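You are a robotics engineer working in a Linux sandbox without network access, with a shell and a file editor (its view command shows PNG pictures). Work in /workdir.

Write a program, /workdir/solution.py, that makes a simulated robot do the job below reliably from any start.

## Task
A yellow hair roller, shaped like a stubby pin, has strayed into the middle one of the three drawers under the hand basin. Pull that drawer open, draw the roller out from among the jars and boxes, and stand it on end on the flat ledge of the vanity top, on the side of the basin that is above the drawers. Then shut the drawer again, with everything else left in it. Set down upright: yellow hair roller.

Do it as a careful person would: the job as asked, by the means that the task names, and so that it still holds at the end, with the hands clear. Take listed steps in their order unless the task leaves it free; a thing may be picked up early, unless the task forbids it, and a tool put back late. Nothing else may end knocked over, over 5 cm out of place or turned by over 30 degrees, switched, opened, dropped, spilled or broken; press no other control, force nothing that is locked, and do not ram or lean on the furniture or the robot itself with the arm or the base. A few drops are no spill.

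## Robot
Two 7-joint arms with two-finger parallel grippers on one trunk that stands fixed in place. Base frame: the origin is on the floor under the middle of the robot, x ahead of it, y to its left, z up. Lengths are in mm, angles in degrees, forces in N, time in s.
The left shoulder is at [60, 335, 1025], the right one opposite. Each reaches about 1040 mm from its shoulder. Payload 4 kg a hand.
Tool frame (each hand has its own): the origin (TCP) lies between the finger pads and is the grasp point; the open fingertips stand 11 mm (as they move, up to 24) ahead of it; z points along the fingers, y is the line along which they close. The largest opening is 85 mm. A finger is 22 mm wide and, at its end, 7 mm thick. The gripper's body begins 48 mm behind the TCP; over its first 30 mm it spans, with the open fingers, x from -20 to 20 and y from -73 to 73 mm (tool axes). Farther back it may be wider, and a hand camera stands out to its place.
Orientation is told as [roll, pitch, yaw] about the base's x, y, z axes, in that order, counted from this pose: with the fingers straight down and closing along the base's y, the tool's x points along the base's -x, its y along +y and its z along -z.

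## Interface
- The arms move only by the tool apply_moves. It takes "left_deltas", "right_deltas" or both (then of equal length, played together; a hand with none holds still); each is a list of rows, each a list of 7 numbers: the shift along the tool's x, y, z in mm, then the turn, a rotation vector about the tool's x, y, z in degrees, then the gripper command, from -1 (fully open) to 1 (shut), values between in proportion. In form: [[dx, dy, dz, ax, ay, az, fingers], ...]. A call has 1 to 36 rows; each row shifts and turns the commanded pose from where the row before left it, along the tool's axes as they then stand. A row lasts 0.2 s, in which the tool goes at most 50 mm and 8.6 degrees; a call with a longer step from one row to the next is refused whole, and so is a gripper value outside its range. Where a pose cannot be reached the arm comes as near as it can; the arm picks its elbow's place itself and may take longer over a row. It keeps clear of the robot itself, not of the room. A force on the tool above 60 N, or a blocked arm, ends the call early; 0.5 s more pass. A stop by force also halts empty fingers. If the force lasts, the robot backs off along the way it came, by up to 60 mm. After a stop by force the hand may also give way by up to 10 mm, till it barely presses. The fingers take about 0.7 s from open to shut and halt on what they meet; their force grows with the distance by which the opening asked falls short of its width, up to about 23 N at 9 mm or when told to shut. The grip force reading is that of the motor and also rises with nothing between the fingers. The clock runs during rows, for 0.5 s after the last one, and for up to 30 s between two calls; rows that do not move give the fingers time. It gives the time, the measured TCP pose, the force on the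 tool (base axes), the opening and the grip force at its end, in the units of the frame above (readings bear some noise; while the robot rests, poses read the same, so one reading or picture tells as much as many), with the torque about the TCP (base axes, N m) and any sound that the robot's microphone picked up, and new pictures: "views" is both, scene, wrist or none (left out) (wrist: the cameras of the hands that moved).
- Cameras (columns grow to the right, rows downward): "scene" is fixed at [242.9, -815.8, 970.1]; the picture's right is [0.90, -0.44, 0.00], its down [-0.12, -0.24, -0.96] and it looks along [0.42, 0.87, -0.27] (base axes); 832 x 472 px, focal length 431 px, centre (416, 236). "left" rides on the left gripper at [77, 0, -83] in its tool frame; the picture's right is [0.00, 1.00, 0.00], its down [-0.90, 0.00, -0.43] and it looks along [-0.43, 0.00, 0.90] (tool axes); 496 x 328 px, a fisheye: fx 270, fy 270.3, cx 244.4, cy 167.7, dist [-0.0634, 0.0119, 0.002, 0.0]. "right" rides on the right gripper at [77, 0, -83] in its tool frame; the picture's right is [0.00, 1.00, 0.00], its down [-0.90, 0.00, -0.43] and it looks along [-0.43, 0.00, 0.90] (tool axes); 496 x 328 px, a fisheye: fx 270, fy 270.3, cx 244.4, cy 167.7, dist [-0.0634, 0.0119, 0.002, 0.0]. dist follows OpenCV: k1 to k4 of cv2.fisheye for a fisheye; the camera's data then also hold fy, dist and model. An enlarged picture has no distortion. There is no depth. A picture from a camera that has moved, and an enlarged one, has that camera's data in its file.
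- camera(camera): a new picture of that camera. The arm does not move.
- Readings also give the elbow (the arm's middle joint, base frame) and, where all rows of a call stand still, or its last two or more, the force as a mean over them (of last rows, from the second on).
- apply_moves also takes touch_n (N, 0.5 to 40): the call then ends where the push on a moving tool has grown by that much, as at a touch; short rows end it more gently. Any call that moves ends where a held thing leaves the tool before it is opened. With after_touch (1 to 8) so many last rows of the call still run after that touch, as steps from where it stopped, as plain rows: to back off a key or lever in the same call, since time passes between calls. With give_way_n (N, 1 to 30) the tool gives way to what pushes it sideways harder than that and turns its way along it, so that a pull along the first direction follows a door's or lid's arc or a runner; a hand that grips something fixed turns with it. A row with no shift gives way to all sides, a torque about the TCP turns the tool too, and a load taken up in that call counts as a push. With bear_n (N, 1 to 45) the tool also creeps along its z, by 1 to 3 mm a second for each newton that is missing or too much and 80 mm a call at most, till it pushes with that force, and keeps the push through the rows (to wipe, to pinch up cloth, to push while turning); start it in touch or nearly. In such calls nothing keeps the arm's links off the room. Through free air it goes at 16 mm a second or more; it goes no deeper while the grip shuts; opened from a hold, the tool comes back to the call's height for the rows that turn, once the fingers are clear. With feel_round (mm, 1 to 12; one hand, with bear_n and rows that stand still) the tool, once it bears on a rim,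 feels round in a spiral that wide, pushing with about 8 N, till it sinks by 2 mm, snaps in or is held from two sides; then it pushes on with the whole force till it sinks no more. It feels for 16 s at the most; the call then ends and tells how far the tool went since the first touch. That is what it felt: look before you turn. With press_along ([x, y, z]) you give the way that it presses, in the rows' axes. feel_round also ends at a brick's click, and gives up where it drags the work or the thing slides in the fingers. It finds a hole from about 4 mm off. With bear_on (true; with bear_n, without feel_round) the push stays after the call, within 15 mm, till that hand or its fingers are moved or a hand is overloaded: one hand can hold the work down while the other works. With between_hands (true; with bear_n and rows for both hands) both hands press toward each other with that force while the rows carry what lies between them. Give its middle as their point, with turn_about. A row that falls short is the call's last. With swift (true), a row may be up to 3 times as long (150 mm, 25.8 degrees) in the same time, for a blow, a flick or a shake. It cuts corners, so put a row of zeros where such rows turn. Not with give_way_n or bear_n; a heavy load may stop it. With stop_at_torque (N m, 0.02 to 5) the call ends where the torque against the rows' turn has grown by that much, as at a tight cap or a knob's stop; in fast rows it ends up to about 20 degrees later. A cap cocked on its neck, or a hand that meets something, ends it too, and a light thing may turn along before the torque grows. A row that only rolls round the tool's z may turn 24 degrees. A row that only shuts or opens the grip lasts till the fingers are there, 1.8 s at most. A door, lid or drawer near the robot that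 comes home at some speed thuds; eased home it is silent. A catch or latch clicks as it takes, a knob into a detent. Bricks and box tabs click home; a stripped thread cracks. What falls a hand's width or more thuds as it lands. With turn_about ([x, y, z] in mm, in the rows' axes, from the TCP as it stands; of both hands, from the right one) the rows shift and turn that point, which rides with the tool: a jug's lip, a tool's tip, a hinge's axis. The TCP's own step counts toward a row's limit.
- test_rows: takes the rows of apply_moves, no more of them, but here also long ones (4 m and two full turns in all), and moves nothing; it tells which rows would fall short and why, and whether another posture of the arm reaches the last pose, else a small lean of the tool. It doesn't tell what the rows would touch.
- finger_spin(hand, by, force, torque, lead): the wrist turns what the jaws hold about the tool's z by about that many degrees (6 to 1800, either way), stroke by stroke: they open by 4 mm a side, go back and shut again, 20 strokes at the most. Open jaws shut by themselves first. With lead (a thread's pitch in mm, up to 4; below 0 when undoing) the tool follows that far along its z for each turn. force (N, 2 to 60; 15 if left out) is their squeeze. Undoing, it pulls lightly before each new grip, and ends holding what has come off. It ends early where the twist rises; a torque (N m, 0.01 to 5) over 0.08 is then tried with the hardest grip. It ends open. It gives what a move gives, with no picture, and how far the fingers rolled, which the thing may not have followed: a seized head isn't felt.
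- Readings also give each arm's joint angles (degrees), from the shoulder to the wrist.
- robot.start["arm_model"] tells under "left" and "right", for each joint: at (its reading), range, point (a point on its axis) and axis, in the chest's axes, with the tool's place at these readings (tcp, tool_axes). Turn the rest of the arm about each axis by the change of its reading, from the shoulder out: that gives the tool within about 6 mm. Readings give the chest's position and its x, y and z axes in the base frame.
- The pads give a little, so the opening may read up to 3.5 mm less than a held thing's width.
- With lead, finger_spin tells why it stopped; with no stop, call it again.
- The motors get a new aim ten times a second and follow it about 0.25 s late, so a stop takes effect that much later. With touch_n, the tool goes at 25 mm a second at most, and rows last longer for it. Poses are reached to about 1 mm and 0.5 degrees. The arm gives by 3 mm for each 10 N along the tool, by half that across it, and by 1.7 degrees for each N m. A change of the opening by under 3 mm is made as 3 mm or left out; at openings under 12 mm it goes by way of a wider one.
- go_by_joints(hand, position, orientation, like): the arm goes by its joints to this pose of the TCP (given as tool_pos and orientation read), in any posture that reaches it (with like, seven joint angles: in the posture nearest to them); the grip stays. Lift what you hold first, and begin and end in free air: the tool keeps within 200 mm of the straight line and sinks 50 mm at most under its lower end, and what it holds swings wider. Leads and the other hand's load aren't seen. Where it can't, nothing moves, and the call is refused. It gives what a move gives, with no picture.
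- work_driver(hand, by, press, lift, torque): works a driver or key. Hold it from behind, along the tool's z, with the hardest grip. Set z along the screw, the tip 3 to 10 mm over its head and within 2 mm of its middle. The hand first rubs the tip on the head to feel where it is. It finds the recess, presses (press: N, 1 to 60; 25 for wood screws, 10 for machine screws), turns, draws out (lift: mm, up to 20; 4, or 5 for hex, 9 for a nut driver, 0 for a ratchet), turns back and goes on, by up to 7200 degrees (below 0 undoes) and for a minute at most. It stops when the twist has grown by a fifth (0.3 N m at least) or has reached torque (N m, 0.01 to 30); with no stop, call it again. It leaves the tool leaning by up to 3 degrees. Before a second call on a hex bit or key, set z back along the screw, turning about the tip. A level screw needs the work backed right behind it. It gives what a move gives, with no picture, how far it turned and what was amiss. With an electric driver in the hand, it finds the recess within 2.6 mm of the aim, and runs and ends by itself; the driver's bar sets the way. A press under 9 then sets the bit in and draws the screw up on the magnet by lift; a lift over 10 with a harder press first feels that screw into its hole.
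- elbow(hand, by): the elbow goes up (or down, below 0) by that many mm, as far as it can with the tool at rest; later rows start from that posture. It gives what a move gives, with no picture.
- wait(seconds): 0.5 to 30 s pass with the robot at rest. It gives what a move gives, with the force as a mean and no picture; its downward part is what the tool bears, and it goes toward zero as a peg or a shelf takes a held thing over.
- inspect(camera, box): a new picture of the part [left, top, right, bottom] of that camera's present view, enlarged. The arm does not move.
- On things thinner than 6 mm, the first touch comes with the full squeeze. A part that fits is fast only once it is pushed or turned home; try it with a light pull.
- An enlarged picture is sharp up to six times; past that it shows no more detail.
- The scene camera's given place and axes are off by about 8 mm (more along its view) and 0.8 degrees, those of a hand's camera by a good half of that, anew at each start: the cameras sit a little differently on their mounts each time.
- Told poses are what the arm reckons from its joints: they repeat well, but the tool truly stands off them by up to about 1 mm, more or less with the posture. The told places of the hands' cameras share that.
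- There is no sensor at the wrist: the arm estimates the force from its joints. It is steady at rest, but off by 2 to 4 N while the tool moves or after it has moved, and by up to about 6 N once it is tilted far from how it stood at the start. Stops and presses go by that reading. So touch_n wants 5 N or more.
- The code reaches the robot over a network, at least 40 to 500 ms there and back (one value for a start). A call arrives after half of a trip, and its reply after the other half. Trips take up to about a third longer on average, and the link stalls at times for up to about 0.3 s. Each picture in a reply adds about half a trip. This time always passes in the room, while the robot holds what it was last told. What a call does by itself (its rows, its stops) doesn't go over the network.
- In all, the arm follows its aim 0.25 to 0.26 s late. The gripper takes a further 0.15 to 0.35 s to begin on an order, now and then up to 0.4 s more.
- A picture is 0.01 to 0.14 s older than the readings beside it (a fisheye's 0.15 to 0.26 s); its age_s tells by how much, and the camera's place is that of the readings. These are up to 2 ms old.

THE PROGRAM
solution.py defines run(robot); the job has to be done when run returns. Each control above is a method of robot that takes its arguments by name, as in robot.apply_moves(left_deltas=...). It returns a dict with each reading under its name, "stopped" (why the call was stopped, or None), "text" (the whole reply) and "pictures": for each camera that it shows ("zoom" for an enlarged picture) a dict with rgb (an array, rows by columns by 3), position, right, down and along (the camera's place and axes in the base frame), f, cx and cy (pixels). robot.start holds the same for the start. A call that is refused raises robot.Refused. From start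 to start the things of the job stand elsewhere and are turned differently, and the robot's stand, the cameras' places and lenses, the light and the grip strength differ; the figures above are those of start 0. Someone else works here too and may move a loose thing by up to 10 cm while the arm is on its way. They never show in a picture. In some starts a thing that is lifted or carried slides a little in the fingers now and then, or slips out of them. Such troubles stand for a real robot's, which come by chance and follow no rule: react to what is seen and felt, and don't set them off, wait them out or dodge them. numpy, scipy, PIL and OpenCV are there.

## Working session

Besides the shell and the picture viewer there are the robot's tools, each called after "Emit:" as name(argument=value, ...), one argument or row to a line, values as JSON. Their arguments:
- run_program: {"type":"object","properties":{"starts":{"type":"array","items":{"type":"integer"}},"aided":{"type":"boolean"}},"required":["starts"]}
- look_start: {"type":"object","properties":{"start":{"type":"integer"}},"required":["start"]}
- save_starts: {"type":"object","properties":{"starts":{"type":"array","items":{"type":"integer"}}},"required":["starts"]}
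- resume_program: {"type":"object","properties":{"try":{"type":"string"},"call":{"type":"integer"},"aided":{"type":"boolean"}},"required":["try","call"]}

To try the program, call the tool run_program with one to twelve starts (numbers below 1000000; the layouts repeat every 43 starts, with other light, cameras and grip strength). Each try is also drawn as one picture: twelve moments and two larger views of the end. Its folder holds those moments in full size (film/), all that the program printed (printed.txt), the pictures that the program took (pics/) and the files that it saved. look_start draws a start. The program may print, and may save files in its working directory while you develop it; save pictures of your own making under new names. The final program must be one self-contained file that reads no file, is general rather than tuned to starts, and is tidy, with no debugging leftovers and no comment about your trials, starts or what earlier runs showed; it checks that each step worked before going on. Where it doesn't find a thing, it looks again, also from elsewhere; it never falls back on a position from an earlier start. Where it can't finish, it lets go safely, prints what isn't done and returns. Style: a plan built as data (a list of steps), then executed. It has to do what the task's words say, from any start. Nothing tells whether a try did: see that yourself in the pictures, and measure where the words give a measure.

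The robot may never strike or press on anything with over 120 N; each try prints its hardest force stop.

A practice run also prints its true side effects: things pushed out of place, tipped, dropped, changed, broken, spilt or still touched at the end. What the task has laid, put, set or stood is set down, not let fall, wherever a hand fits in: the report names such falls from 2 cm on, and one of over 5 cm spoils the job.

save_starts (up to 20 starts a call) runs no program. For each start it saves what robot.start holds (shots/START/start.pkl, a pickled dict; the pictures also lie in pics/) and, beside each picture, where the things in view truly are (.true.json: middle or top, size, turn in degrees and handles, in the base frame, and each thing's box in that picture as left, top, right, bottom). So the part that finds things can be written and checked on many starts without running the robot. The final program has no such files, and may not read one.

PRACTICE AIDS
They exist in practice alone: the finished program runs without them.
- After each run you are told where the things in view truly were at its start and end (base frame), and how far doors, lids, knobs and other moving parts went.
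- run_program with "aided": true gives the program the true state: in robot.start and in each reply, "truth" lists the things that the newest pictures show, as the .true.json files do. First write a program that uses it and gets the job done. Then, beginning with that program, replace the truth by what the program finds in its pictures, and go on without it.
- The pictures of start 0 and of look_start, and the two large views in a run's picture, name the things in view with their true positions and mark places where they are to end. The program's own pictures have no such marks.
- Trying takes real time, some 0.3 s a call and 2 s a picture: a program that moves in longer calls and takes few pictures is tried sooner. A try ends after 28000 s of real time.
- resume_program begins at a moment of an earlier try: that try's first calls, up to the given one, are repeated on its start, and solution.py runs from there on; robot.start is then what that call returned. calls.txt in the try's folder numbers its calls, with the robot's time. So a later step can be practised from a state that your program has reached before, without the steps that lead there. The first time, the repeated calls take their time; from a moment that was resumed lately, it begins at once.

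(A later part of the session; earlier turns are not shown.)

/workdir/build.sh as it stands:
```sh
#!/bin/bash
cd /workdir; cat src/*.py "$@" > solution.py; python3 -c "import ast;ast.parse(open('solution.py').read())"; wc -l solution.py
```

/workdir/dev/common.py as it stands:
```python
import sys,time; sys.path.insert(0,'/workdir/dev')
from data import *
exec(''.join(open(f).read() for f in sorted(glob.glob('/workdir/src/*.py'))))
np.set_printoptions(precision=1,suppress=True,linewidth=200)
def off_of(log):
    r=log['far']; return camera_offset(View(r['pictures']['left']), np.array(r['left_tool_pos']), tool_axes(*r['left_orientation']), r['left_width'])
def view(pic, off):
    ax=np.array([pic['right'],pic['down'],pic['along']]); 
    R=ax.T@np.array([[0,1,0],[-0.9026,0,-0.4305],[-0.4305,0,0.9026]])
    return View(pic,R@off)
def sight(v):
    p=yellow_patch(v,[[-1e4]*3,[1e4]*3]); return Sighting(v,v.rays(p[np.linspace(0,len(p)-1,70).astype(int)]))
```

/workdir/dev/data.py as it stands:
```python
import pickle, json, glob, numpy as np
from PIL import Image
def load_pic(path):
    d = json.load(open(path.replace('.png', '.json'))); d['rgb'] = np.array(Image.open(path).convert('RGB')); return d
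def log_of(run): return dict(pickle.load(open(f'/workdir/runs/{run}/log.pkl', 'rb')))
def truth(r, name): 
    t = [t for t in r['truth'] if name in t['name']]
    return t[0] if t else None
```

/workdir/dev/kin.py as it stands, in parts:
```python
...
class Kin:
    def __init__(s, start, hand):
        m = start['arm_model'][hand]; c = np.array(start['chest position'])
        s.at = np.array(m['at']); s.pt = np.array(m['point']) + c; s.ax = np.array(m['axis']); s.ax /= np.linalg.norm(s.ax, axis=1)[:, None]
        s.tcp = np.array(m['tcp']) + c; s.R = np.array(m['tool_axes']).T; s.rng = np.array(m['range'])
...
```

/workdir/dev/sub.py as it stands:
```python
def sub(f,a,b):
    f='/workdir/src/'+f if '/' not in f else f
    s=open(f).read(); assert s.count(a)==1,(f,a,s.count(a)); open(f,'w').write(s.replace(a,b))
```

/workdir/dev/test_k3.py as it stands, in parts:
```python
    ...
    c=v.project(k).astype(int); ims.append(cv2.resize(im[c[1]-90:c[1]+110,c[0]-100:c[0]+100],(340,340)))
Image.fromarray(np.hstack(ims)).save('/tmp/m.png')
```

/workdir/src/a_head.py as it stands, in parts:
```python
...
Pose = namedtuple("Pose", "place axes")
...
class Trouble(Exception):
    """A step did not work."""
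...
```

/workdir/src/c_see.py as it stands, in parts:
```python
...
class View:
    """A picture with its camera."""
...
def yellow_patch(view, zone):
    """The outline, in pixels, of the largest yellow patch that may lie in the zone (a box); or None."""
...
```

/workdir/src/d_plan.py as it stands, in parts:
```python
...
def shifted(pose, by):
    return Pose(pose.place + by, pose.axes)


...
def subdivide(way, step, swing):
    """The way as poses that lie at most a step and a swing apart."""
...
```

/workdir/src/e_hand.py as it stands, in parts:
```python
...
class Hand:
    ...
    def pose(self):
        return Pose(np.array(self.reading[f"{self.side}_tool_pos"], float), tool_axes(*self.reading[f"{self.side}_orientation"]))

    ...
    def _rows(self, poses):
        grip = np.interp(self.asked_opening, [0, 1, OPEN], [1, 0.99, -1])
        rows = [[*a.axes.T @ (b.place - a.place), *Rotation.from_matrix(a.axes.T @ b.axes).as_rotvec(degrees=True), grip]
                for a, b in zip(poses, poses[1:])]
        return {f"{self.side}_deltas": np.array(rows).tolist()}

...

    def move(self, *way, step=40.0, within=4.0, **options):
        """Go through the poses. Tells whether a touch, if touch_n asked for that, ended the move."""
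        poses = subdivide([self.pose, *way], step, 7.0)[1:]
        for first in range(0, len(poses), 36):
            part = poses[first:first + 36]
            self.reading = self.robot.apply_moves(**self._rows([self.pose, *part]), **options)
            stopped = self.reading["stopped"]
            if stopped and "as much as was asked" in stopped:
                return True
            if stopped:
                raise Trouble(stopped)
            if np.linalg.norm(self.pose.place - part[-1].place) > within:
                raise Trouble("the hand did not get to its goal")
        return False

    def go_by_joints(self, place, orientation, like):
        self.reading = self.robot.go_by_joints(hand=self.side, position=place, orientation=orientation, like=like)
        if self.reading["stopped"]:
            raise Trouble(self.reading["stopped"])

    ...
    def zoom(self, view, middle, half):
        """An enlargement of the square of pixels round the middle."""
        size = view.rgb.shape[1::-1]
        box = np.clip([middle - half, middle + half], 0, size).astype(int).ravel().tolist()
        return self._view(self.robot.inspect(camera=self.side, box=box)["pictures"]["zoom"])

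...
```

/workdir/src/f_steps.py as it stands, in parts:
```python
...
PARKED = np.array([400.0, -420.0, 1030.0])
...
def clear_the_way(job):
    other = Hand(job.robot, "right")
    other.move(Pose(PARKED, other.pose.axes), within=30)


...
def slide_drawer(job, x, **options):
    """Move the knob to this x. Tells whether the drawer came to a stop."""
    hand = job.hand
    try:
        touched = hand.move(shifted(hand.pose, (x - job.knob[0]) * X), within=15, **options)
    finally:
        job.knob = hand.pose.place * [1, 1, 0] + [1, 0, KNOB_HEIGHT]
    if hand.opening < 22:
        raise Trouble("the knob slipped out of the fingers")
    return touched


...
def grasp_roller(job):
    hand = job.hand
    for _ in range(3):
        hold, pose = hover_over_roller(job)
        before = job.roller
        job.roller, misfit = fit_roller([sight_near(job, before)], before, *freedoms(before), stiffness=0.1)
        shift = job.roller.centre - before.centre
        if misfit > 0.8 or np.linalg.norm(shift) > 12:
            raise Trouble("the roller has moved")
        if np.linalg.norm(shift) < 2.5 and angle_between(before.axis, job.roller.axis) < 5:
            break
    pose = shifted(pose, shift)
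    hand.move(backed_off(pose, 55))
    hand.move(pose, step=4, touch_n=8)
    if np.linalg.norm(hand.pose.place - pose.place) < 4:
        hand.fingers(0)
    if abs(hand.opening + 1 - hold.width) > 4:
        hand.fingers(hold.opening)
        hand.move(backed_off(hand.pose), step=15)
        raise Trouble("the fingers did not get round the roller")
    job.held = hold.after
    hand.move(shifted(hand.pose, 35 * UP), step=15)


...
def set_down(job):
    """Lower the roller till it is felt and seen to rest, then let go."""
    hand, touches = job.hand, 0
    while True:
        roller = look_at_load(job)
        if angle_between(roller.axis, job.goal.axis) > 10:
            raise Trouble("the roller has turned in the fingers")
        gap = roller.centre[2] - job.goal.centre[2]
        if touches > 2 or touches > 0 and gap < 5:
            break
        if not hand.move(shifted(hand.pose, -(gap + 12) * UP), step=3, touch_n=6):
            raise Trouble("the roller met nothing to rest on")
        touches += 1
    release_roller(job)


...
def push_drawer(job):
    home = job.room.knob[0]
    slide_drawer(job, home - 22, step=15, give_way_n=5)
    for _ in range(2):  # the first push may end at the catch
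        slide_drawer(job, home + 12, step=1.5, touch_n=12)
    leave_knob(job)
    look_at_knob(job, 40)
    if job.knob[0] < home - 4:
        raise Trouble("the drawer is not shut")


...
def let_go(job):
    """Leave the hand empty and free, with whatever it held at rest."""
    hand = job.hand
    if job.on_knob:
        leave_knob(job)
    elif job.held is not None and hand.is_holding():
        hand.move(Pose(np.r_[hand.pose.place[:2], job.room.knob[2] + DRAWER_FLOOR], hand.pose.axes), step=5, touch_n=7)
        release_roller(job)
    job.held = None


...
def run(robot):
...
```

```bash
cd /workdir; sed -n '14,200p' runs/016_start2/notes.txt | sed 's/stopped in row/ST/; s/(left hand): the force on the tool changed.*//' | cut -c1-260
```

```text
    14 apply 19 t 21.8 [368.5, 59.4, 372.0] [-0.9, -29.6, -1.3] F [4.1, 0.9, -1.6] w 31.1 J [ 37 107 -22  97 144  62   5] 
    15 apply 8 t 24.1 [357.3, 59.3, 372.0] [-1.1, -29.6, -1.5] F [0.5, -0.7, -0.9] w 31.1 J [ 38 108 -22  98 144  63   4] ST 8 
    16 apply 1 t 25.3 [357.4, 56.4, 372.2] [-1.1, -29.1, -2.1] F [-0.9, -2.0, -0.7] w 55.7 J [ 38 107 -22  98 144  62   4] 
    17 apply 3 t 26.5 [345.9, 59.6, 426.6] [0.2, -22.1, 0.1] F [-0.5, -0.8, -1.3] w 55.7 J [ 35  98 -25 106 137  56   8] 
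    18 apply 1 t 27.7 [345.9, 59.5, 425.7] [0.2, -22.2, 0.1] F [-0.6, -0.7, -1.3] w 85.1 J [ 35  98 -25 106 137  56   8] 
   look_at_knob (array([358.8,  58.9, 371. ]), array([ 1. ,  4. , -0.3]), 'TRUE', [[360.0, 57.0, 371.0]]) cpu 0.1
    21 apply 4 t 29.6 [350.2, 58.7, 561.4] [-0.1, -19.9, 0.0] F [-1.4, -0.9, -0.5] w 85.1 J [ 32  79 -30 121 127  53  12] 
STEP find the roller
    23 apply 5 t 32.7 [529.3, 129.9, 599.6] [-0.1, 0.2, 0.0] F [-1.5, -0.5, -0.8] w 85.1 J [ -1  76 -42  89  68  44 108] 
    27 apply 4 t 34.5 [508.0, -1.9, 621.1] [0.1, 0.1, 0.0] F [-0.9, 0.0, 0.4] w 85.1 J [ 14  76 -44  79  62  50 103] 
    31 apply 17 t 39.0 [549.3, -0.0, 600.9] [0.0, 25.3, 89.8] F [-1.1, -0.9, 0.2] w 85.1 J [  0  79 -40  84  41  21  44] 
   find_contents [[59, 124, -46, 43], [134, 196, -46, 43], [203, 268, -49, 40], [62, 130, 53, 136], [143, 214, 56, 136]] cpu 0.0
   locate_roller ('c[496.  -55.1 318.5] a[  0   0 100]', 'rel', [137.0, -114.0, -52.0], 'misfit 0.24', 3, 'TRUE', ([497.0, -57.0, 318.0], 'tilt', 0, 'yaw', 157.0)) cpu 1.0
STEP grasp the roller
    35 apply 6 t 43.0 [495.6, -12.7, 392.3] [-0.4, 29.9, 89.6] F [-0.8, -0.4, -2.0] w 85.1 J [  2 105 -36  71  48   6  50] 
    36 apply 1 t 44.4 [496.5, -12.9, 393.4] [-0.4, 29.8, 89.6] F [-0.7, 0.0, -1.5] w 47.3 J [  2 105 -36  71  48   6  50] 
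   hover_over_roller ('hold', 'c[-1.   0.  15.7] a[ 50   0 -87]', 'open 48 cost 2.1', 'clear', array([16.4])) cpu 0.6
   fit c[498.  -54.3 318.5] a[  0   0 100] shift [2.  0.8 0. ] misfit 0.17 TRUE ([497.0, -57.0, 318.0], 'tilt', 0, 'yaw', 157.0)
    39 apply 1 t 45.6 [497.2, -19.6, 380.2] [0.1, 29.8, 90.4] F [-1.3, -0.5, -0.1] w 47.3 J [  3 108 -37  68  48   8  51] 
    40 apply 14 t 49.0 [499.1, -47.2, 332.9] [0.2, 29.8, 89.9] F [-1.4, 0.2, -0.2] w 47.3 J [  6 116 -44  55  48  14  57] 
    41 apply 1 t 50.9 [499.1, -46.4, 333.2] [0.2, 30.2, 89.9] F [-1.2, -0.8, -0.4] w 26.0 J [  5 117 -45  55  48  14  57] 
    42 apply 3 t 52.1 [498.2, -46.7, 367.8] [0.2, 30.1, 89.9] F [-1.8, 0.0, -1.3] w 26.0 J [  5 110 -40  62  47  11  52] 
STEP carry it to the ledge
   fit c[498.1 -55.6 353.4] a[  0   0 100] shift [-0.  -1.9 -0.3] misfit 0.27 TRUE ([498.0, -58.0, 355.0], 'tilt', 0, 'yaw', 157.0)
   look_at_load ('c[498.1 -55.6 353.4] a[  0   0 100]', 'held', 'c[ 0.5  0.  16.9] a[ 50   0 -86]', 'TRUE', ([498.0, -58.0, 355.0], 'tilt', 0, 'yaw', 157.0)) cpu 0.1
    46 apply 29 t 59.2 [745.8, -62.0, 857.1] [0.1, 30.4, 135.0] F [-0.3, -1.1, -0.8] w 26.0 J [ 18  59 -21  56  12  38  14] 
STEP set it down
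   fit c[752.  -68.3 843.1] a[  0   0 100] shift [-0.1  0.1  0.3] misfit 0.29 TRUE ([751.0, -70.0, 844.0], 'tilt', 0, 'yaw', -158.0)
   look_at_load ('c[752.  -68.3 843.1] a[  0   0 100]', 'held', 'c[ 0.5  0.  16.6] a[ 51   0 -86]', 'TRUE', ([751.0, -70.0, 844.0], 'tilt', 0, 'yaw', -158.0)) cpu 0.1
    49 apply 16 t 63.2 [745.7, -61.7, 822.4] [0.0, 30.4, 135.0] F [-2.0, -2.2, 0.5] w 26.0 J [ 18  61 -20  58  12  34  14] ST 15 
   fit c[752.2 -68.2 807.4] a[  0   0 100] shift [ 0.2 -0.2 -0.9] misfit 0.28 TRUE ([751.0, -70.0, 809.0], 'tilt', 0, 'yaw', -158.0)
   look_at_load ('c[752.2 -68.2 807.4] a[  0   0 100]', 'held', 'c[ 0.3  0.  17.5] a[ 51   0 -86]', 'TRUE', ([751.0, -70.0, 809.0], 'tilt', 0, 'yaw', -158.0)) cpu 0.1
    52 apply 1 t 64.9 [745.7, -61.8, 822.4] [0.0, 30.4, 135.0] F [-1.9, -2.4, -0.2] w 51.5 J [ 18  61 -20  58  12  34  14] 
    53 apply 5 t 66.5 [719.9, -36.8, 882.6] [0.1, 30.4, 135.0] F [-1.1, -1.7, -1.2] w 51.5 J [ 15  53 -21  66  11  35  14] 
STEP check that it stands
    55 apply 4 t 68.1 [707.2, -40.0, 930.2] [0.0, 34.8, 150.3] F [-1.2, -1.6, -2.3] w 51.5 J [26 44 -8 74 11 28 -8] 
    56 apply 1 t 69.5 [707.9, -40.8, 930.3] [0.1, 34.8, 150.2] F [-1.7, -2.1, -2.3] w 85.1 J [26 44 -8 74 11 28 -8] 
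    60 apply 3 t 71.5 [646.2, 39.6, 900.2] [-0.2, 55.1, 149.8] F [-2.1, -1.4, -2.2] w 85.1 J [ 24  38   0 115  10 -28  -6] 
   locate_roller ('c[752.1 -66.6 808.5] a[  0   0 100]', 'rel', [393.0, -126.0, 438.0], 'misfit 0.24', 2, 'TRUE', ([751.0, -70.0, 808.0], 'tilt', 0, 'yaw', -158.0)) cpu 0.6
STEP return to the drawer
    64 apply 32 t 80.5 [419.8, 60.0, 759.8] [0.0, -25.2, 0.1] F [-1.1, -0.7, 0.5] w 85.1 J [ 73  44  32 126  60  -3  68] 
    65 go_by 0 t 84.9 [420.4, 59.5, 759.4] [0.3, -24.8, -0.2] F [-2.2, -0.5, -0.5] w 85.1 J [ 27  46 -32 123  96  40  43] 
STEP take the knob again
    66 apply 6 t 86.8 [349.3, 58.6, 561.2] [-0.4, -20.4, 0.3] F [-2.6, -1.6, -0.8] w 85.1 J [ 33  78 -29 121 128  53  11] 
   look_at_knob (array([358.1,  59.2, 371. ]), array([ 1. ,  4. , -0.3]), 'TRUE', [[360.0, 57.0, 371.0]]) cpu 0.1
    69 apply 4 t 89.3 [347.2, 59.1, 427.3] [0.2, -21.9, 0.0] F [-2.8, -1.2, -1.1] w 85.1 J [ 35  97 -24 106 137  55   7] 
   look_at_knob (array([358.6,  59.5, 371. ]), array([ 1. ,  4. , -0.3]), 'TRUE', [[360.0, 57.0, 371.0]]) cpu 0.0
    72 apply 1 t 91.1 [347.0, 59.1, 427.2] [0.2, -21.9, 0.0] F [-2.6, -1.3, -1.0] w 56.3 J [ 35  97 -24 106 137  55   7] 
    73 apply 4 t 92.6 [357.6, 59.0, 370.7] [-0.2, -29.7, -0.2] F [-1.9, -2.2, -0.7] w 56.3 J [ 39 107 -22  97 141  62   3] 
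    74 apply 1 t 94.5 [357.7, 59.2, 370.9] [-0.2, -29.7, -0.2] F [-1.6, -0.3, -0.2] w 31.1 J [ 39 107 -22  97 141  62   3] 
STEP push the drawer shut
    75 apply 18 t 98.8 [619.2, 59.4, 370.5] [0.9, -29.3, -0.5] F [-8.0, -1.5, 3.3] w 31.1 J [ 30 101  -6  64 121  23  34] 
    76 apply 26 t 101.6 [644.5, 59.5, 370.2] [1.0, -29.8, -0.5] F [6.1, -5.1, -5.1] w 31.1 J [ 30 102  -4  60 114  20  41] ST 11 
    77 apply 9 t 104.0 [645.6, 59.4, 370.5] [1.2, -29.5, -0.6] F [-14.0, -1.3, 1.7] w 31.1 J [ 31 102  -3  59 112  19  43] 
    78 apply 1 t 105.8 [645.7, 59.4, 370.5] [1.2, -29.5, -0.6] F [-3.2, -1.9, -1.3] w 55.7 J [ 31 102  -3  59 111  19  43] 
    79 apply 3 t 107.0 [639.5, 60.3, 427.5] [0.2, -22.3, -0.2] F [-2.4, -1.2, -2.3] w 55.7 J [27 93 -6 66 87 16 70] 
FAILED
STEP let go
    80 apply 1 t 108.0 [635.9, 58.7, 426.4] [0.2, -21.9, -0.1] F [-2.4, -0.8, -1.9] w 55.7 J [27 93 -6 66 86 16 72] 
STEP take the knob again
    81 apply 5 t 110.1 [502.0, 59.3, 561.9] [-0.3, -35.1, 0.3] F [-1.1, -2.3, -0.7] w 55.7 J [ 30  79 -20 109 134  54  14] 
    82 apply 1 t 111.3 [501.1, 59.3, 561.2] [-0.2, -35.2, 0.3] F [-2.3, -2.5, -1.0] w 85.1 J [ 30  79 -20 109 134  54  14] 
   look_at_knob (array([646.4,  61.5, 371. ]), array([ 1. ,  4. , -0.3]), 'TRUE', [[648.0, 57.0, 371.0]]) cpu 0.1
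    85 apply 5 t 113.8 [633.7, 61.3, 425.4] [-0.2, -21.9, 0.1] F [-1.9, -1.1, -0.3] w 85.1 J [26 93 -7 67 90 16 68] 
   look_at_knob (array([645.7,  59.5, 371. ]), array([ 1. ,  4. , -0.3]), 'TRUE', [[648.0, 57.0, 371.0]]) cpu 0.0
    88 apply 1 t 115.4 [633.8, 61.2, 425.3] [-0.2, -21.9, 0.1] F [-2.1, -0.7, -0.8] w 56.3 J [27 93 -7 67 90 16 68] 
    89 apply 4 t 117.5 [644.5, 61.1, 370.1] [0.2, -29.8, 0.0] F [-1.8, -1.3, -1.1] w 56.3 J [ 30 102  -4  60 116  20  39] 
    90 apply 1 t 118.9 [644.2, 59.6, 370.1] [0.1, -29.7, 0.0] F [-2.1, -4.2, -1.7] w 31.1 J [ 30 102  -4  60 116  20  39] 
STEP push the drawer shut
    91 apply 2 t 119.9 [632.6, 59.8, 370.1] [0.2, -30.5, 0.0] F [11.7, -6.8, -5.4] w 31.1 J [ 30 102  -6  63 122  23  34] 
    92 apply 17 t 123.9 [644.2, 59.6, 370.2] [0.5, -29.6, -0.2] F [-8.5, -3.7, 1.2] w 31.1 J [ 30 102  -4  60 115  20  40] 
    93 apply 9 t 125.4 [644.3, 59.6, 370.2] [0.5, -29.8, -0.3] F [-2.3, -4.4, -0.8] w 31.1 J [ 30 102  -4  60 115  20  39] ST 4 
    94 apply 1 t 127.0 [644.5, 60.7, 370.4] [0.7, -29.8, 0.0] F [-3.1, -1.0, -0.7] w 55.7 J [ 30 102  -4  60 114  20  40] 
    95 apply 3 t 128.3 [632.1, 60.3, 426.3] [0.1, -22.1, 0.0] F [-1.2, -0.5, -0.6] w 55.7 J [28 93 -6 67 90 15 67] 
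    96 apply 1 t 129.7 [632.8, 59.7, 426.3] [0.1, -22.2, 0.0] F [-1.5, -1.0, 0.3] w 85.1 J [28 93 -6 67 90 15 67] 
   look_at_knob (array([646.4,  59.8, 371. ]), array([ 1. ,  4. , -0.3]), 'TRUE', [[648.0, 57.0, 371.0]]) cpu 0.1
STEP withdraw the hand
    99 apply 5 t 132.3 [501.9, 60.1, 562.0] [-0.4, -34.8, 0.0] F [-2.2, -1.3, -0.7] w 85.1 J [ 29  79 -21 109 135  54  15] 
```

```bash
cd /workdir; python3 - <<'E'
import sys; sys.path.insert(0,'dev')
from sub import sub
s=open('src/e_hand.py').read()
a=s.index('    def move('); b=s.index('    def go_by_joints')
s=s[:a]+'''    def miss(self, goal):
        return np.linalg.norm(self.pose.place - goal.place)

    def push(self, *way, step, **options):
        """Go through the poses, against a load if need be. Tells whether a touch (touch_n) ended the move."""
        poses = subdivide([self.pose, *way], step, 7.0)[1:]
        for first in range(0, len(poses), 36):
            part = poses[first:first + 36]
            self.reading = self.robot.apply_moves(**self._rows([self.pose, *part]), **options)
            stopped = self.reading["stopped"]
            if stopped and "as much as was asked" in stopped:
                return True
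            if stopped or self.miss(part[-1]) > 20:
                raise Trouble(stopped or "the arm fell short")
        return False

    def move(self, *way, step=40.0):
        """Go through the poses in free air, and make up for what is left at the end."""
        self.push(*way, step=step)
        if self.miss(way[-1]) > 2.5:
            self.push(way[-1], step=10)
        if self.miss(way[-1]) > 6:
            raise Trouble("the hand did not get to its goal")

'''+s[b:]
open('src/e_hand.py','w').write(s)
f='f_steps.py'
sub(f,"other.move(Pose(PARKED, other.pose.axes), within=30)","other.move(Pose(PARKED, other.pose.axes))")
sub(f,'''    """Move the knob to this x. Tells whether the drawer came to a stop."""
''','''    """Move the gripped knob toward this x."""
''')
sub(f,"touched = hand.move(shifted(hand.pose, (x - job.knob[0]) * X), within=15, **options)","hand.push(shifted(hand.pose, (x - job.knob[0]) * X), **options)")
sub(f,"    return touched\n","")
sub(f,'''    slide_drawer(job, home - 22, step=15, give_way_n=5)
''','''    slide_drawer(job, max(home - 22, job.knob[0]), step=15, give_way_n=5)
''')
sub(f,'''    hand.move(pose, step=4, touch_n=8)
    if np.linalg.norm(hand.pose.place - pose.place) < 4:''','''    hand.push(pose, step=4, touch_n=8)
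    if hand.miss(pose) < 4:''')
sub(f,"if not hand.move(shifted(hand.pose, -(gap","if not hand.push(shifted(hand.pose, -(gap")
sub(f,"hand.move(Pose(np.r_[hand.pose.place[:2]","hand.push(Pose(np.r_[hand.pose.place[:2]")
E
cat > dev/brief.sh <<'E'
#!/bin/bash
# brief.sh run... : the notes without plain moves
for r in "$@"; do echo "== $r"; grep -v -E '^STEP|look_at_knob|find_contents|look_at_load' /workdir/runs/$r/notes.txt | awk '!/ apply | go_by / || /reach|leant|left the|limit|blocked/' | sed "s/array//g; s/'//g; s/cpu.*//; s/, tilt,/ t/; s/, yaw,/ y/" | cut -c1-${W:-170}; done
E
chmod +x dev/brief.sh; ./build.sh dev/shim.py
```

```text
993 solution.py
```

Emit:
run_program(
  starts=[5,11,13,3,6],
  aided=true,
)

```text
start 5: the program ran to its end; ended at 138 s after 85 calls; force stops 0; side effects: none; picture: runs/017_start5/film.png
truly, at the start (base frame, mm): vanity second drawer middle [913.0, 57.0, 344.0], slid to 0.0 (shut 0.0, open 288.0); vanity top top [981.0, -73.0, 780.0], turned -90.0 degrees
truly, at the end (base frame, mm): vanity second drawer middle [913.0, 57.0, 344.0], slid to 0.0 (shut 0.0, open 288.0); yellow hair roller middle [852.0, -72.0, 808.0], turned -56.0 degrees; vanity top top [981.0, -73.0, 780.0], turned -90.0 degrees; vanity top drawer middle [902.0, 57.0, 541.0], slid to 0.0 (shut 0.0, open 288.0); vanity door middle [782.0, 409.0, 372.0], turned to 0.0 degrees (shut 0.0, open 92.0)
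truly, parts that move: vanity second drawer slides from 0 (shut) to 288 (open) mm: 0 at the start, 0 to 288 on the way, 0 at the end; vanity top drawer slides from 0 (shut) to 288 (open) mm: 0 at the start, 0 to 0 on the way, 0 at the end; vanity door turns from 0 (shut) to 92 (open) degrees: 0 at the start, 0 to 0 on the way, 0 at the end; vanity lowest drawer slides from 0 (shut) to 288 (open) mm: 0 at the start, 0 to 0 on the way, 0 at the end; basin mixer lever turns from 0 (shut) to 26 (open) degrees: -0 at the start, -0 to -0 on the way, -0 at the end
The roller stands on the ledge and the drawer is shut.

start 11: the program ran to its end; ended at 301 s after 275 calls; force stops 0; side effects: none; picture: runs/017_start11/film.png
truly, at the start (base frame, mm): vanity second drawer middle [863.0, 107.0, 344.0], slid to 0.0 (shut 0.0, open 288.0); vanity top top [931.0, -23.0, 780.0], turned -90.0 degrees
truly, at the end (base frame, mm): vanity second drawer middle [863.0, 107.0, 344.0], slid to 0.0 (shut 0.0, open 288.0); yellow hair roller middle [801.0, -21.0, 808.0], turned 112.0 degrees; vanity top top [931.0, -23.0, 780.0], turned -90.0 degrees; vanity top drawer middle [852.0, 107.0, 541.0], slid to 0.0 (shut 0.0, open 288.0); vanity door middle [732.0, 459.0, 372.0], turned to 0.0 degrees (shut 0.0, open 92.0)
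truly, parts that move: vanity second drawer slides from 0 (shut) to 288 (open) mm: 0 at the start, 0 to 288 on the way, 0 at the end; vanity top drawer slides from 0 (shut) to 288 (open) mm: 0 at the start, 0 to 0 on the way, 0 at the end; vanity door turns from 0 (shut) to 92 (open) degrees: 0 at the start, 0 to 0 on the way, 0 at the end; vanity lowest drawer slides from 0 (shut) to 288 (open) mm: 0 at the start, 0 to 0 on the way, 0 at the end; basin mixer lever turns from 0 (shut) to 26 (open) degrees: -0 at the start, -0 to -0 on the way, -0 at the end
Could not carry it to the ledge: stopped in row 20 (left hand): the held thing left the tool; the commanded pose is now the measured one.
Could not carry it to the ledge: there is no way to carry the roller.
Could not carry it to the ledge: stopped in row 18 (left hand): the held thing left the tool; the commanded pose is now the measured one.
Could not carry it to the ledge: stopped in row 10 (left hand): the held thing left the tool; the commanded pose is now the measured one.
Could not check that it stands: the roller does not stand on the ledge yet.
The roller stands on the ledge and the drawer is shut.

start 13: the program ran to its end; ended at 146 s after 83 calls; force stops 0; side effects: none; picture: runs/017_start13/film.png
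truly, at the start (base frame, mm): vanity second drawer middle [813.0, 57.0, 344.0], slid to 0.0 (shut 0.0, open 288.0); vanity top top [881.0, -73.0, 780.0], turned -90.0 degrees
truly, at the end (base frame, mm): vanity second drawer middle [813.0, 57.0, 344.0], slid to 0.0 (shut 0.0, open 288.0); yellow hair roller middle [753.0, -71.0, 808.0], turned -22.0 degrees; vanity top top [881.0, -73.0, 780.0], turned -90.0 degrees; vanity top drawer middle [802.0, 57.0, 541.0], slid to 0.0 (shut 0.0, open 288.0); vanity door middle [682.0, 409.0, 372.0], turned to 0.0 degrees (shut 0.0, open 92.0)
truly, parts that move: vanity second drawer slides from 0 (shut) to 288 (open) mm: 0 at the start, 0 to 288 on the way, 0 at the end; vanity top drawer slides from 0 (shut) to 288 (open) mm: 0 at the start, 0 to 0 on the way, 0 at the end; vanity door turns from 0 (shut) to 92 (open) degrees: 0 at the start, 0 to 0 on the way, 0 at the end; vanity lowest drawer slides from 0 (shut) to 288 (open) mm: 0 at the start, 0 to 0 on the way, 0 at the end; basin mixer lever turns from 0 (shut) to 26 (open) degrees: -0 at the start, -0 to -0 on the way, -0 at the end
The roller stands on the ledge and the drawer is shut.

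start 3: the program ran to its end; ended at 119 s after 84 calls; force stops 0; side effects: none; picture: runs/017_start3/film.png
truly, at the start (base frame, mm): vanity second drawer middle [813.0, 7.0, 344.0], slid to 0.0 (shut 0.0, open 288.0); vanity top top [881.0, -123.0, 780.0], turned -90.0 degrees
truly, at the end (base frame, mm): vanity second drawer middle [813.0, 7.0, 344.0], slid to 0.0 (shut 0.0, open 288.0); yellow hair roller middle [750.0, -121.0, 808.0], turned -77.0 degrees; vanity top top [881.0, -123.0, 780.0], turned -90.0 degrees; vanity top drawer middle [802.0, 7.0, 541.0], slid to 0.0 (shut 0.0, open 288.0); vanity door middle [682.0, 359.0, 372.0], turned to 0.0 degrees (shut 0.0, open 92.0)
truly, parts that move: vanity second drawer slides from 0 (shut) to 288 (open) mm: 0 at the start, 0 to 288 on the way, 0 at the end; vanity top drawer slides from 0 (shut) to 288 (open) mm: 0 at the start, 0 to 0 on the way, 0 at the end; vanity door turns from 0 (shut) to 92 (open) degrees: 0 at the start, 0 to 0 on the way, 0 at the end; vanity lowest drawer slides from 0 (shut) to 288 (open) mm: 0 at the start, 0 to 0 on the way, 0 at the end; basin mixer lever turns from 0 (shut) to 26 (open) degrees: -0 at the start, -0 to -0 on the way, -0 at the end
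The roller stands on the ledge and the drawer is shut.

start 6: the program ran to its end; ended at 178 s after 136 calls; force stops 0; side effects: none; picture: runs/017_start6/film.png
truly, at the start (base frame, mm): vanity second drawer middle [863.0, 107.0, 344.0], slid to 0.0 (shut 0.0, open 288.0); vanity top top [931.0, -23.0, 780.0], turned -90.0 degrees
truly, at the end (base frame, mm): vanity second drawer middle [863.0, 107.0, 344.0], slid to 0.0 (shut 0.0, open 288.0); yellow hair roller middle [803.0, -19.0, 808.0], turned 114.0 degrees; vanity top top [931.0, -23.0, 780.0], turned -90.0 degrees; vanity top drawer middle [852.0, 107.0, 541.0], slid to 0.0 (shut 0.0, open 288.0); rose soap middle [914.0, 207.0, 510.0], turned -89.0 degrees; vanity door middle [732.0, 459.0, 372.0], turned to 0.0 degrees (shut 0.0, open 92.0)
truly, parts that move: vanity second drawer slides from 0 (shut) to 288 (open) mm: 0 at the start, 0 to 288 on the way, 0 at the end; vanity top drawer slides from 0 (shut) to 288 (open) mm: 0 at the start, 0 to 0 on the way, 0 at the end; vanity door turns from 0 (shut) to 92 (open) degrees: 0 at the start, 0 to 0 on the way, 0 at the end; vanity lowest drawer slides from 0 (shut) to 288 (open) mm: 0 at the start, 0 to 0 on the way, 0 at the end; basin mixer lever turns from 0 (shut) to 26 (open) degrees: -0 at the start, -0 to -0 on the way, -0 at the end
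Could not pull the drawer open: stopped in row 12 (left hand): the arm was blocked (hand on something outside); the commanded pose is now the measured one.
Could not pull the drawer open: stopped in row 7 (left hand): the arm was blocked (hand on something outside); the commanded pose is now the measured one.
Could not pull the drawer open: stopped in row 3 (left hand): the arm was blocked (hand on something outside); the commanded pose is now the measured one.
Could not pull the drawer open: stopped in row 3 (left hand): the arm was blocked (hand on something outside); the commanded pose is now the measured one.
The roller stands on the ledge and the drawer is shut.
```

```bash
cd /workdir; sed -n '9,46p' runs/017_start6/notes.txt | grep -E 'STEP pull|w 3[01]|ST|stopped' | sed 's/stopped in row/ST/; s/(left hand)://; s/; the commanded.*//' | cut -c1-220; W=200 dev/brief.sh 017_start11 | sed 's/stopped in row/ST/; s/(left hand)://; s/; the comman.*//'
```

```text
    13 apply 1 t 20.1 [696.3, 106.5, 370.9] [0.1, -29.6, 0.0] F [-0.4, -0.9, 5.2] w 30.9 J [ 41 107  35  55  72  -9  48] 
STEP pull the drawer open
    14 apply 19 t 23.1 [547.2, 106.1, 370.3] [-0.4, -32.2, 0.8] F [-3.1, -2.1, 1.1] w 30.9 J [ 73 116  50  84  24 -28  60] ST 12  the arm was blocked (hand on something outside)
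STEP let go
STEP take its knob
    26 apply 1 t 36.0 [546.5, 106.1, 371.1] [-0.1, -29.7, 0.0] F [0.5, 0.2, 3.6] w 31.3 J [ 70 114  48  84  28 -29  62] 
STEP pull the drawer open
    27 apply 9 t 38.1 [479.9, 106.1, 371.1] [0.0, -29.8, 0.2] F [-2.8, -1.5, 4.6] w 31.3 J [ 77 113  42  92  16 -30  71] ST 7  the arm was blocked (hand on something outside)
STEP let go
STEP take its knob
    39 apply 1 t 51.8 [480.8, 106.0, 371.0] [0.4, -30.1, -0.2] F [1.2, -3.6, 4.3] w 30.9 J [ 77 113  41  92  14 -29  73] 
STEP pull the drawer open
    40 apply 5 t 52.9 [469.7, 106.0, 370.8] [0.3, -30.2, -0.2] F [1.2, -1.2, 3.8] w 30.9 J [ 77 112  38  93  10 -29  79] ST 3  the arm was blocked (hand on something outside)
STEP let go
== 017_start11
   locate_roller (c[538.7   5.3 318.5] a[  0   0 100], rel, [129.0, -102.0, -52.0], misfit 0.22, 3, TRUE, ([537.0, 4.0, 318.0] t 0 y 48.0)) 
   hover_over_roller (hold, c[-1.   0.  15.7] a[ 50   0 -87], open 48 cost 2.1, clear, ([15.8])) 
   fit c[538.    4.9 318.5] a[  0   0 100] shift [-0.7 -0.3  0. ] misfit 0.14 TRUE ([537.0, 4.0, 318.0] t 0 y 48.0)
   fit c[535.6   3.1 347.7] a[  0  -1 100] shift [-0.3 -2.3 -5.9] misfit 0.63 TRUE ([536.0, 3.0, 324.0] t 1 y 60.0)
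    46 apply 29 t 60.8 [576.5, 18.0, 811.8] [-0.1, 29.2, 127.0] F [-0.4, -1.0, 0.0] w 0.0 J [ 46  46  34 103  98 -37 -84] ST 20  the held thing left the tool
FAILED
   locate_roller (c[563.4  38.  318.7] a[-38  56  74], rel, [153.0, -69.0, -52.0], misfit 0.23, 3, TRUE, ([562.0, 37.0, 320.0] t 42 y 93.0)) 
    60 test left hand would fall short: row 6, 7, 8 (row 6: joint 7 at its end (1 is at the shoulder); short by 8.0 mm and 23.0 degrees; another posture of the arm reaches the last pose)
    61 test left hand would fall short: row 6, 7, 8, 9 (row 6: joint 7 at its end (1 is at the shoulder); short by 1.0 mm and 3.0 degrees; another posture of the arm reaches the last pose)
    62 test left hand would fall short: row 6, 7, 8, 9, 10, 11, 12 (row 6: joint 7 at its end (1 is at the shoulder); short by 3.0 mm and 8.0 degrees; another posture of the arm reaches the last pose)
    63 test left hand would fall short: row 6, 7, 8, 9 (row 6: joint 7 at its end (1 is at the shoulder); short by 22.0 mm and 19.0 degrees; another posture of the arm reaches the last pose)
    64 test left hand would fall short: row 6, 7, 8, 9, 10, 11 (row 6: joint 7 at its end (1 is at the shoulder); short by 6.0 mm and 22.0 degrees; another posture of the arm reaches the last pose)
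    65 test left hand would fall short: row 7, 8, 9, 10, 11, 12 (row 7: joint 7 at its end (1 is at the shoulder); short by 6.0 mm and 22.0 degrees; another posture of the arm reaches the last pose)
    66 test left hand would fall short: row 5, 6, 7, 8, 9, 10 (row 5: joint 7 at its end (1 is at the shoulder); short by 2.0 mm and 11.0 degrees; another posture of the arm reaches the last pose)
    67 test left hand would fall short: row 6, 7, 8, 9, 10, 11 (row 6: joint 7 at its end (1 is at the shoulder); short by 3.0 mm and 12.0 degrees; another posture of the arm reaches the last pose)
    68 test left hand would fall short: row 5, 6, 7, 8 (row 5: joint 7 at its end (1 is at the shoulder); short by 11.0 mm and 10.0 degrees; another posture of the arm reaches the last pose)
    69 test left hand would fall short: row 5, 6, 7, 8 (row 5: joint 7 at its end (1 is at the shoulder); short by 8.0 mm and 7.0 degrees; another posture of the arm reaches the last pose)
    70 test left hand would fall short: row 5, 6, 7, 8, 9, 10 (row 5: joint 7 at its end (1 is at the shoulder); short by 3.0 mm and 12.0 degrees; another posture of the arm reaches the last pose)
    71 test left hand would fall short: row 6, 7, 8, 9, 10, 11 (row 6: joint 7 at its end (1 is at the shoulder); short by 3.0 mm and 15.0 degrees; another posture of the arm reaches the last pose)
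    72 test left hand would fall short: row 6, 7, 8, 9, 10, 11 (row 6: joint 7 at its end (1 is at the shoulder); short by 9.0 mm and 25.0 degrees; another posture of the arm reaches the last pose)
    73 test left hand would fall short: row 6, 7, 8, 9, 10, 11, 12 (row 6: joint 7 at its end (1 is at the shoulder); short by 1.0 mm and 4.0 degrees; another posture of the arm reaches the last pose)
    74 test left hand would fall short: row 6, 7, 8, 9, 10, 11, 12, 13 (row 6: joint 7 at its end (1 is at the shoulder); short by 2.0 mm and 4.0 degrees; another posture of the arm reaches the last p
    75 test left hand would fall short: row 5, 6, 7, 8, 9 (row 5: joint 7 at its end (1 is at the shoulder); short by 16.0 mm and 17.0 degrees; another posture of the arm reaches the last pose)
    76 test left hand would fall short: row 5, 6, 7, 8, 9, 10, 11 (row 5: joint 7 at its end (1 is at the shoulder); short by 4.0 mm and 17.0 degrees; another posture of the arm reaches the last pose)
    77 test left hand would fall short: row 6, 7, 8, 9, 10, 11, 12 (row 6: joint 7 at its end (1 is at the shoulder); short by 4.0 mm and 18.0 degrees; another posture of the arm reaches the last pose
    78 test left hand would fall short: row 5, 6, 7, 8, 9, 10, 11 (row 5: joint 7 at its end (1 is at the shoulder); short by 3.0 mm and 13.0 degrees; another posture of the arm reaches the last pose)
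    79 test left hand would fall short: row 5, 6, 7, 8, 9 (row 5: joint 7 at its end (1 is at the shoulder); short by 11.0 mm and 11.0 degrees; another posture of the arm reaches the last pose)
    80 test left hand would fall short: row 6, 7, 8, 9, 10, 11, 12 (row 6: joint 7 at its end (1 is at the shoulder); short by 3.0 mm and 15.0 degrees; another posture of the arm reaches the last pose
    81 test left hand would fall short: row 5, 6, 7, 8 (row 5: joint 7 at its end (1 is at the shoulder); short by 15.0 mm and 13.0 degrees; another posture of the arm reaches the last pose)
    82 test left hand would fall short: row 5, 6, 7, 8, 9, 10 (row 5: joint 7 at its end (1 is at the shoulder); short by 4.0 mm and 13.0 degrees; another posture of the arm reaches the last pose)
    83 test left hand would fall short: row 6, 7, 8, 9, 10, 11 (row 6: joint 7 at its end (1 is at the shoulder); short by 4.0 mm and 13.0 degrees; another posture of the arm reaches the last pose)
    84 test left hand would fall short: row 6, 7, 8 (row 6: joint 7 at its end (1 is at the shoulder); short by 10.0 mm and 26.0 degrees; another posture of the arm reaches the last pose)
    85 test left hand would fall short: row 6, 7, 8, 9, 10 (row 6: joint 7 at its end (1 is at the shoulder); short by 2.0 mm and 6.0 degrees; another posture of the arm reaches the last pose)
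    86 test left hand would fall short: row 6, 7, 8, 9, 10, 11, 12 (row 6: joint 7 at its end (1 is at the shoulder); short by 4.0 mm and 10.0 degrees; another posture of the arm reaches the last pose
   hover_over_roller (hold, c[-3.   0.  13.8] a[-50   0 -87], open 36 cost 9.3, clear, ([3.9])) 
   fit c[562.7  38.  318.9] a[-38  55  74] shift [-0.7  0.   0.3] misfit 0.21 TRUE ([562.0, 37.0, 320.0] t 42 y 93.0)
   fit c[569.4  21.8 371.4] a[-36  50  79] shift [  7.9 -17.5  17.8] misfit 0.71 TRUE ([562.0, 37.0, 355.0] t 42 y 94.0)
FAILED
   locate_roller (c[563.9  39.9 318.1] a[-38  56  74], rel, [154.0, -67.0, -53.0], misfit 0.22, 3, TRUE, ([563.0, 38.0, 320.0] t 42 y 93.0)) 
    114 test left hand would fall short: row 6, 7, 8 (row 6: joint 7 at its end (1 is at the shoulder); short by 8.0 mm and 24.0 degrees; another posture of the arm reaches the last pose)
    115 test left hand would fall short: row 6, 7, 8, 9, 10 (row 6: joint 7 at its end (1 is at the shoulder); short by 1.0 mm and 4.0 degrees; another posture of the arm reaches the last pose)
    116 test left hand would fall short: row 6, 7, 8, 9, 10, 11, 12 (row 6: joint 7 at its end (1 is at the shoulder); short by 2.0 mm and 8.0 degrees; another posture of the arm reaches the last pose
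    117 test left hand would fall short: row 6, 7, 8, 9 (row 6: joint 7 at its end (1 is at the shoulder); short by 22.0 mm and 19.0 degrees; another posture of the arm reaches the last pose)
    118 test left hand would fall short: row 6, 7, 8, 9, 10, 11 (row 6: joint 7 at its end (1 is at the shoulder); short by 6.0 mm and 21.0 degrees; another posture of the arm reaches the last pose)
    119 test left hand would fall short: row 7, 8, 9, 10, 11, 12 (row 7: joint 7 at its end (1 is at the shoulder); short by 7.0 mm and 23.0 degrees; another posture of the arm reaches the last pose)
    120 test left hand would fall short: row 5, 6, 7, 8, 9, 10, 11 (row 5: joint 7 at its end (1 is at the shoulder); short by 1.0 mm and 3.0 degrees; another posture of the arm reaches the last pose)
    121 test left hand would fall short: row 6, 7, 8, 9, 10, 11, 12 (row 6: joint 7 at its end (1 is at the shoulder); short by 2.0 mm and 4.0 degrees; another posture of the arm reaches the last pose
    122 test left hand would fall short: row 6, 7, 8, 9, 10, 11, 12, 13 (row 6: joint 7 at its end (1 is at the shoulder); short by 2.0 mm and 6.0 degrees; another posture of the arm reaches the last 
    123 test left hand would fall short: row 5, 6, 7, 8 (row 5: joint 7 at its end (1 is at the shoulder); short by 8.0 mm and 7.0 degrees; another posture of the arm reaches the last pose)
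    124 test left hand would fall short: row 5, 6, 7, 8, 9, 10 (row 5: joint 7 at its end (1 is at the shoulder); short by 3.0 mm and 13.0 degrees; another posture of the arm reaches the last pose)
    125 test left hand would fall short: row 6, 7, 8, 9, 10, 11 (row 6: joint 7 at its end (1 is at the shoulder); short by 3.0 mm and 15.0 degrees; another posture of the arm reaches the last pose)
    126 test left hand would fall short: row 5, 6, 7, 8, 9 (row 5: joint 7 at its end (1 is at the shoulder); short by 17.0 mm and 17.0 degrees; another posture of the arm reaches the last pose)
    127 test left hand would fall short: row 5, 6, 7, 8, 9, 10, 11 (row 5: joint 7 at its end (1 is at the shoulder); short by 4.0 mm and 17.0 degrees; another posture of the arm reaches the last pose
    128 test left hand would fall short: row 6, 7, 8, 9, 10, 11, 12 (row 6: joint 7 at its end (1 is at the shoulder); short by 4.0 mm and 18.0 degrees; another posture of the arm reaches the last pos
    129 test left hand would fall short: row 5, 6, 7, 8, 9, 10, 11 (row 5: joint 7 at its end (1 is at the shoulder); short by 3.0 mm and 13.0 degrees; another posture of the arm reaches the last pose
    130 test left hand would fall short: row 5, 6, 7, 8, 9 (row 5: joint 7 at its end (1 is at the shoulder); short by 10.0 mm and 11.0 degrees; another posture of the arm reaches the last pose)
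    131 test left hand would fall short: row 6, 7, 8, 9, 10, 11, 12 (row 6: joint 7 at its end (1 is at the shoulder); short by 3.0 mm and 15.0 degrees; another posture of the arm reaches the last pos
    132 test left hand would fall short: row 5, 6, 7, 8, 9, 10 (row 5: joint 7 at its end (1 is at the shoulder); short by 2.0 mm and 11.0 degrees; another posture of the arm reaches the last pose)
    133 test left hand would fall short: row 6, 7, 8, 9, 10, 11 (row 6: joint 7 at its end (1 is at the shoulder); short by 3.0 mm and 12.0 degrees; another posture of the arm reaches the last pose)
    134 test left hand would fall short: row 5, 6, 7, 8 (row 5: joint 7 at its end (1 is at the shoulder); short by 11.0 mm and 10.0 degrees; another posture of the arm reaches the last pose)
   hover_over_roller (hold, c[ 1.   0.  15.7] a[-50   0 -87], open 36 cost 5.1, clear, ([3.5])) 
   fit c[563.7  39.  319.8] a[-37  55  74] shift [-0.2 -1.   1.7] misfit 0.19 TRUE ([563.0, 38.0, 320.0] t 42 y 93.0)
   fit c[565.6  30.1 363.8] a[-38  55  75] shift [ 2.3 -9.9  9.8] misfit 0.66 TRUE ([563.0, 39.0, 355.0] t 42 y 93.0)
    147 apply 31 t 138.2 [576.6, 17.3, 787.4] [-20.4, -3.0, 61.9] F [0.3, -0.2, -1.1] w 0.0 J [ 56  50  37  96 127 -28 -52] ST 18  the held thing left the tool
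FAILED
   locate_roller (c[648.4  22.5 303.8] a[39 92  0], rel, [238.0, -84.0, -67.0], misfit 0.32, 3, TRUE, ([647.0, 21.0, 303.0] t 90 y -23.0)) 
    161 test left hand would fall short: row 6, 7, 8, 9, 10, 11, 12 (row 6: joint 7 at its end (1 is at the shoulder); short by 2.0 mm and 10.0 degrees; another posture of the arm reaches the last pos
   hover_over_roller (hold, c[-5.4 -2.2 17.6] a[-90 -37 -24], open 61 cost 23.4, clear, ([1.])) 
   fit c[648.9  22.4 303.8] a[39 92  0] shift [ 0.4 -0.1  0. ] misfit 0.31 TRUE ([647.0, 21.0, 303.0] t 90 y -23.0)
   fit c[647.6  22.4 335.4] a[  1 100  -4] shift [ 0.5  0.8 -3.9] misfit 0.34 TRUE ([647.0, 21.0, 337.0] t 90 y -2.0)
    174 apply 33 t 171.8 [574.8, 16.0, 535.4] [-9.4, 16.6, 85.7] F [-0.3, -0.3, 1.2] w 0.0 J [ 31  77  10  83 101 -21 -42] ST 10  the held thing left the tool
FAILED
   locate_roller (c[641.6  12.7 303.8] a[  0 100   0], rel, [232.0, -94.0, -67.0], misfit 0.32, 3, TRUE, ([640.0, 11.0, 303.0] t 90 y 180.0)) 
    188 test left hand would fall short: row 6, 7, 8, 9, 10, 11, 12 (row 6: joint 7 at its end (1 is at the shoulder); short by 2.0 mm and 12.0 degrees; another posture of the arm reaches the last pos
   hover_over_roller (hold, c[ 1.7  0.4 20. ] a[-85 -19 -49], open 55 cost 14.9, clear, ([4.])) 
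   fit c[643.2  11.8 303.8] a[  0 100   0] shift [ 1.6 -0.9  0. ] misfit 0.35 TRUE ([640.0, 11.0, 303.0] t 90 y 180.0)
   fit c[643.   15.4 372. ] a[-19  98   5] shift [-0.6  3.3 33.8] misfit 0.75 TRUE ([644.0, 11.0, 337.0] t 90 y -168.0)
   fit c[804.4 -21.1 839.6] a[ -1   0 100] shift [ 1.6  0.  -3.3] misfit 0.71 TRUE ([842.0, -21.0, 831.0] t 1 y 113.0)
   fit c[813.5 -22.1 815. ] a[  2   0 100] shift [ 9.2  0.  -2.8] misfit 0.68 TRUE ([843.0, -22.0, 809.0] t 1 y 113.0)
   fit c[815.9 -21.1 814.5] a[  4   0 100] shift [ 2.  -0.  -0.6] misfit 0.67 TRUE ([843.0, -21.0, 809.0] t 1 y 112.0)
   fit c[822.4 -21.5 812.9] a[  8   0 100] shift [ 6.5 -0.  -1.5] misfit 0.64 TRUE ([843.0, -21.0, 809.0] t 1 y 112.0)
   locate_roller (c[842.6 -20.1 808.5] a[  0   0 100], rel, [433.0, -127.0, 438.0], misfit 0.20, 2, TRUE, ([842.0, -21.0, 808.0] t 0 y 112.0)) 
FAILED
   hover_over_roller (hold, c[-7.1  0.  15.1] a[ 71   0 -71], open 48 cost 3.0, clear, ([19.5])) 
   fit c[842.8 -20.2 808.5] a[  0   0 100] shift [ 0.2 -0.1  0. ] misfit 0.16 TRUE ([842.0, -21.0, 808.0] t 0 y 112.0)
   fit c[842.3 -22.  842.1] a[ -1   2 100] shift [ 0.1 -0.1 -1.3] misfit 0.21 TRUE ([842.0, -22.0, 843.0] t 0 y 112.0)
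   fit c[803.9 -22.2 843.7] a[ -3   2 100] shift [ 1.2 -1.2  0.5] misfit 0.23 TRUE ([802.0, -21.0, 845.0] t 1 y 112.0)
   fit c[804.7 -21.8 807.5] a[ -4   3 100] shift [ 0.  -0.  -0.4] misfit 0.23 TRUE ([803.0, -21.0, 809.0] t 1 y 112.0)
   locate_roller (c[802.2 -20.5 808.5] a[  0   0 100], rel, [392.0, -128.0, 438.0], misfit 0.19, 2, TRUE, ([801.0, -21.0, 808.0] t 0 y 112.0)) 
```

```bash
cd /workdir; python3 - <<'E'
import pickle,glob,json,numpy as np
st=pickle.load(open('shots/0/start.pkl','rb')); print(st['arm_model']['left']['range'])
fs=sorted(glob.glob('runs/017_start11/pics/*zoom.png'))
import sys; sys.path.insert(0,'dev')
from common import *
from PIL import Image
ims=[]
for f in fs:
    p=load_pic(f)
    if p['f']>1400: continue
    v=View(p); 
    pix=yellow_patch(v,[[-1e4]*3,[1e4]*3])
    if pix is None or np.ptp(pix,axis=0).max()/p['f']<0.25: continue
    im=p['rgb'].copy(); cv2.polylines(im,[pix.astype(np.int32)],True,(255,0,0),2); im=cv2.resize(im,(250,250)); cv2.putText(im,f[-12:-9],(3,14),0,.5,(255,0,255)); ims.append(im)
while len(ims)%7: ims.append(ims[0]*0)
Image.fromarray(np.vstack([np.hstack(ims[i:i+7]) for i in range(0,len(ims),7)])).save('/tmp/m.png')
E
grep -E ' apply | go_by ' runs/017_start6/notes.txt | head -8 | cut -c1-150
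```

```text
[[-175.0, 175.0], [-126.0, 126.0], [-175.0, 175.0], [2.0, 145.0], [-175.0, 175.0], [-117.0, 117.0], [-175.0, 175.0]]
    1 apply 0 t 2.0 [490.4, 233.9, 1057.2] [0.1, -0.1, 0.0] F [-3.6, -2.0, 2.4] w 85.3 J [-23  28 -58  81  24  84 146] 
    2 go_by 0 t 8.1 [419.5, 60.4, 760.2] [-0.2, -25.1, 0.2] F [0.5, -0.4, 3.2] w 85.3 J [ 26  46 -33 124  97  41  41] 
    4 apply 7 t 10.9 [560.1, 103.8, 560.7] [0.1, -34.7, -0.1] F [0.5, 0.2, 4.4] w 85.3 J [ 19  79 -21 106 139  50  23] 
    8 apply 5 t 14.4 [688.1, 105.4, 427.0] [-0.1, -22.3, 0.0] F [0.4, -0.8, 3.8] w 85.3 J [ 40  98  35  61  99 -18  27] 
    11 apply 1 t 16.4 [688.5, 105.6, 426.6] [-0.1, -22.3, 0.0] F [0.0, -1.2, 5.4] w 56.5 J [ 40  98  35  61 100 -18  27] 
    12 apply 4 t 18.3 [696.6, 106.9, 371.2] [0.2, -29.6, 0.0] F [1.9, 0.4, 4.7] w 56.5 J [ 41 107  35  55  73  -9  48] 
    13 apply 1 t 20.1 [696.3, 106.5, 370.9] [0.1, -29.6, 0.0] F [-0.4, -0.9, 5.2] w 30.9 J [ 41 107  35  55  72  -9  48] 
    14 apply 19 t 23.1 [547.2, 106.1, 370.3] [-0.4, -32.2, 0.8] F [-3.1, -2.1, 1.1] w 30.9 J [ 73 116  50  84  24 -28  60] stopped in row 12 (left han
```

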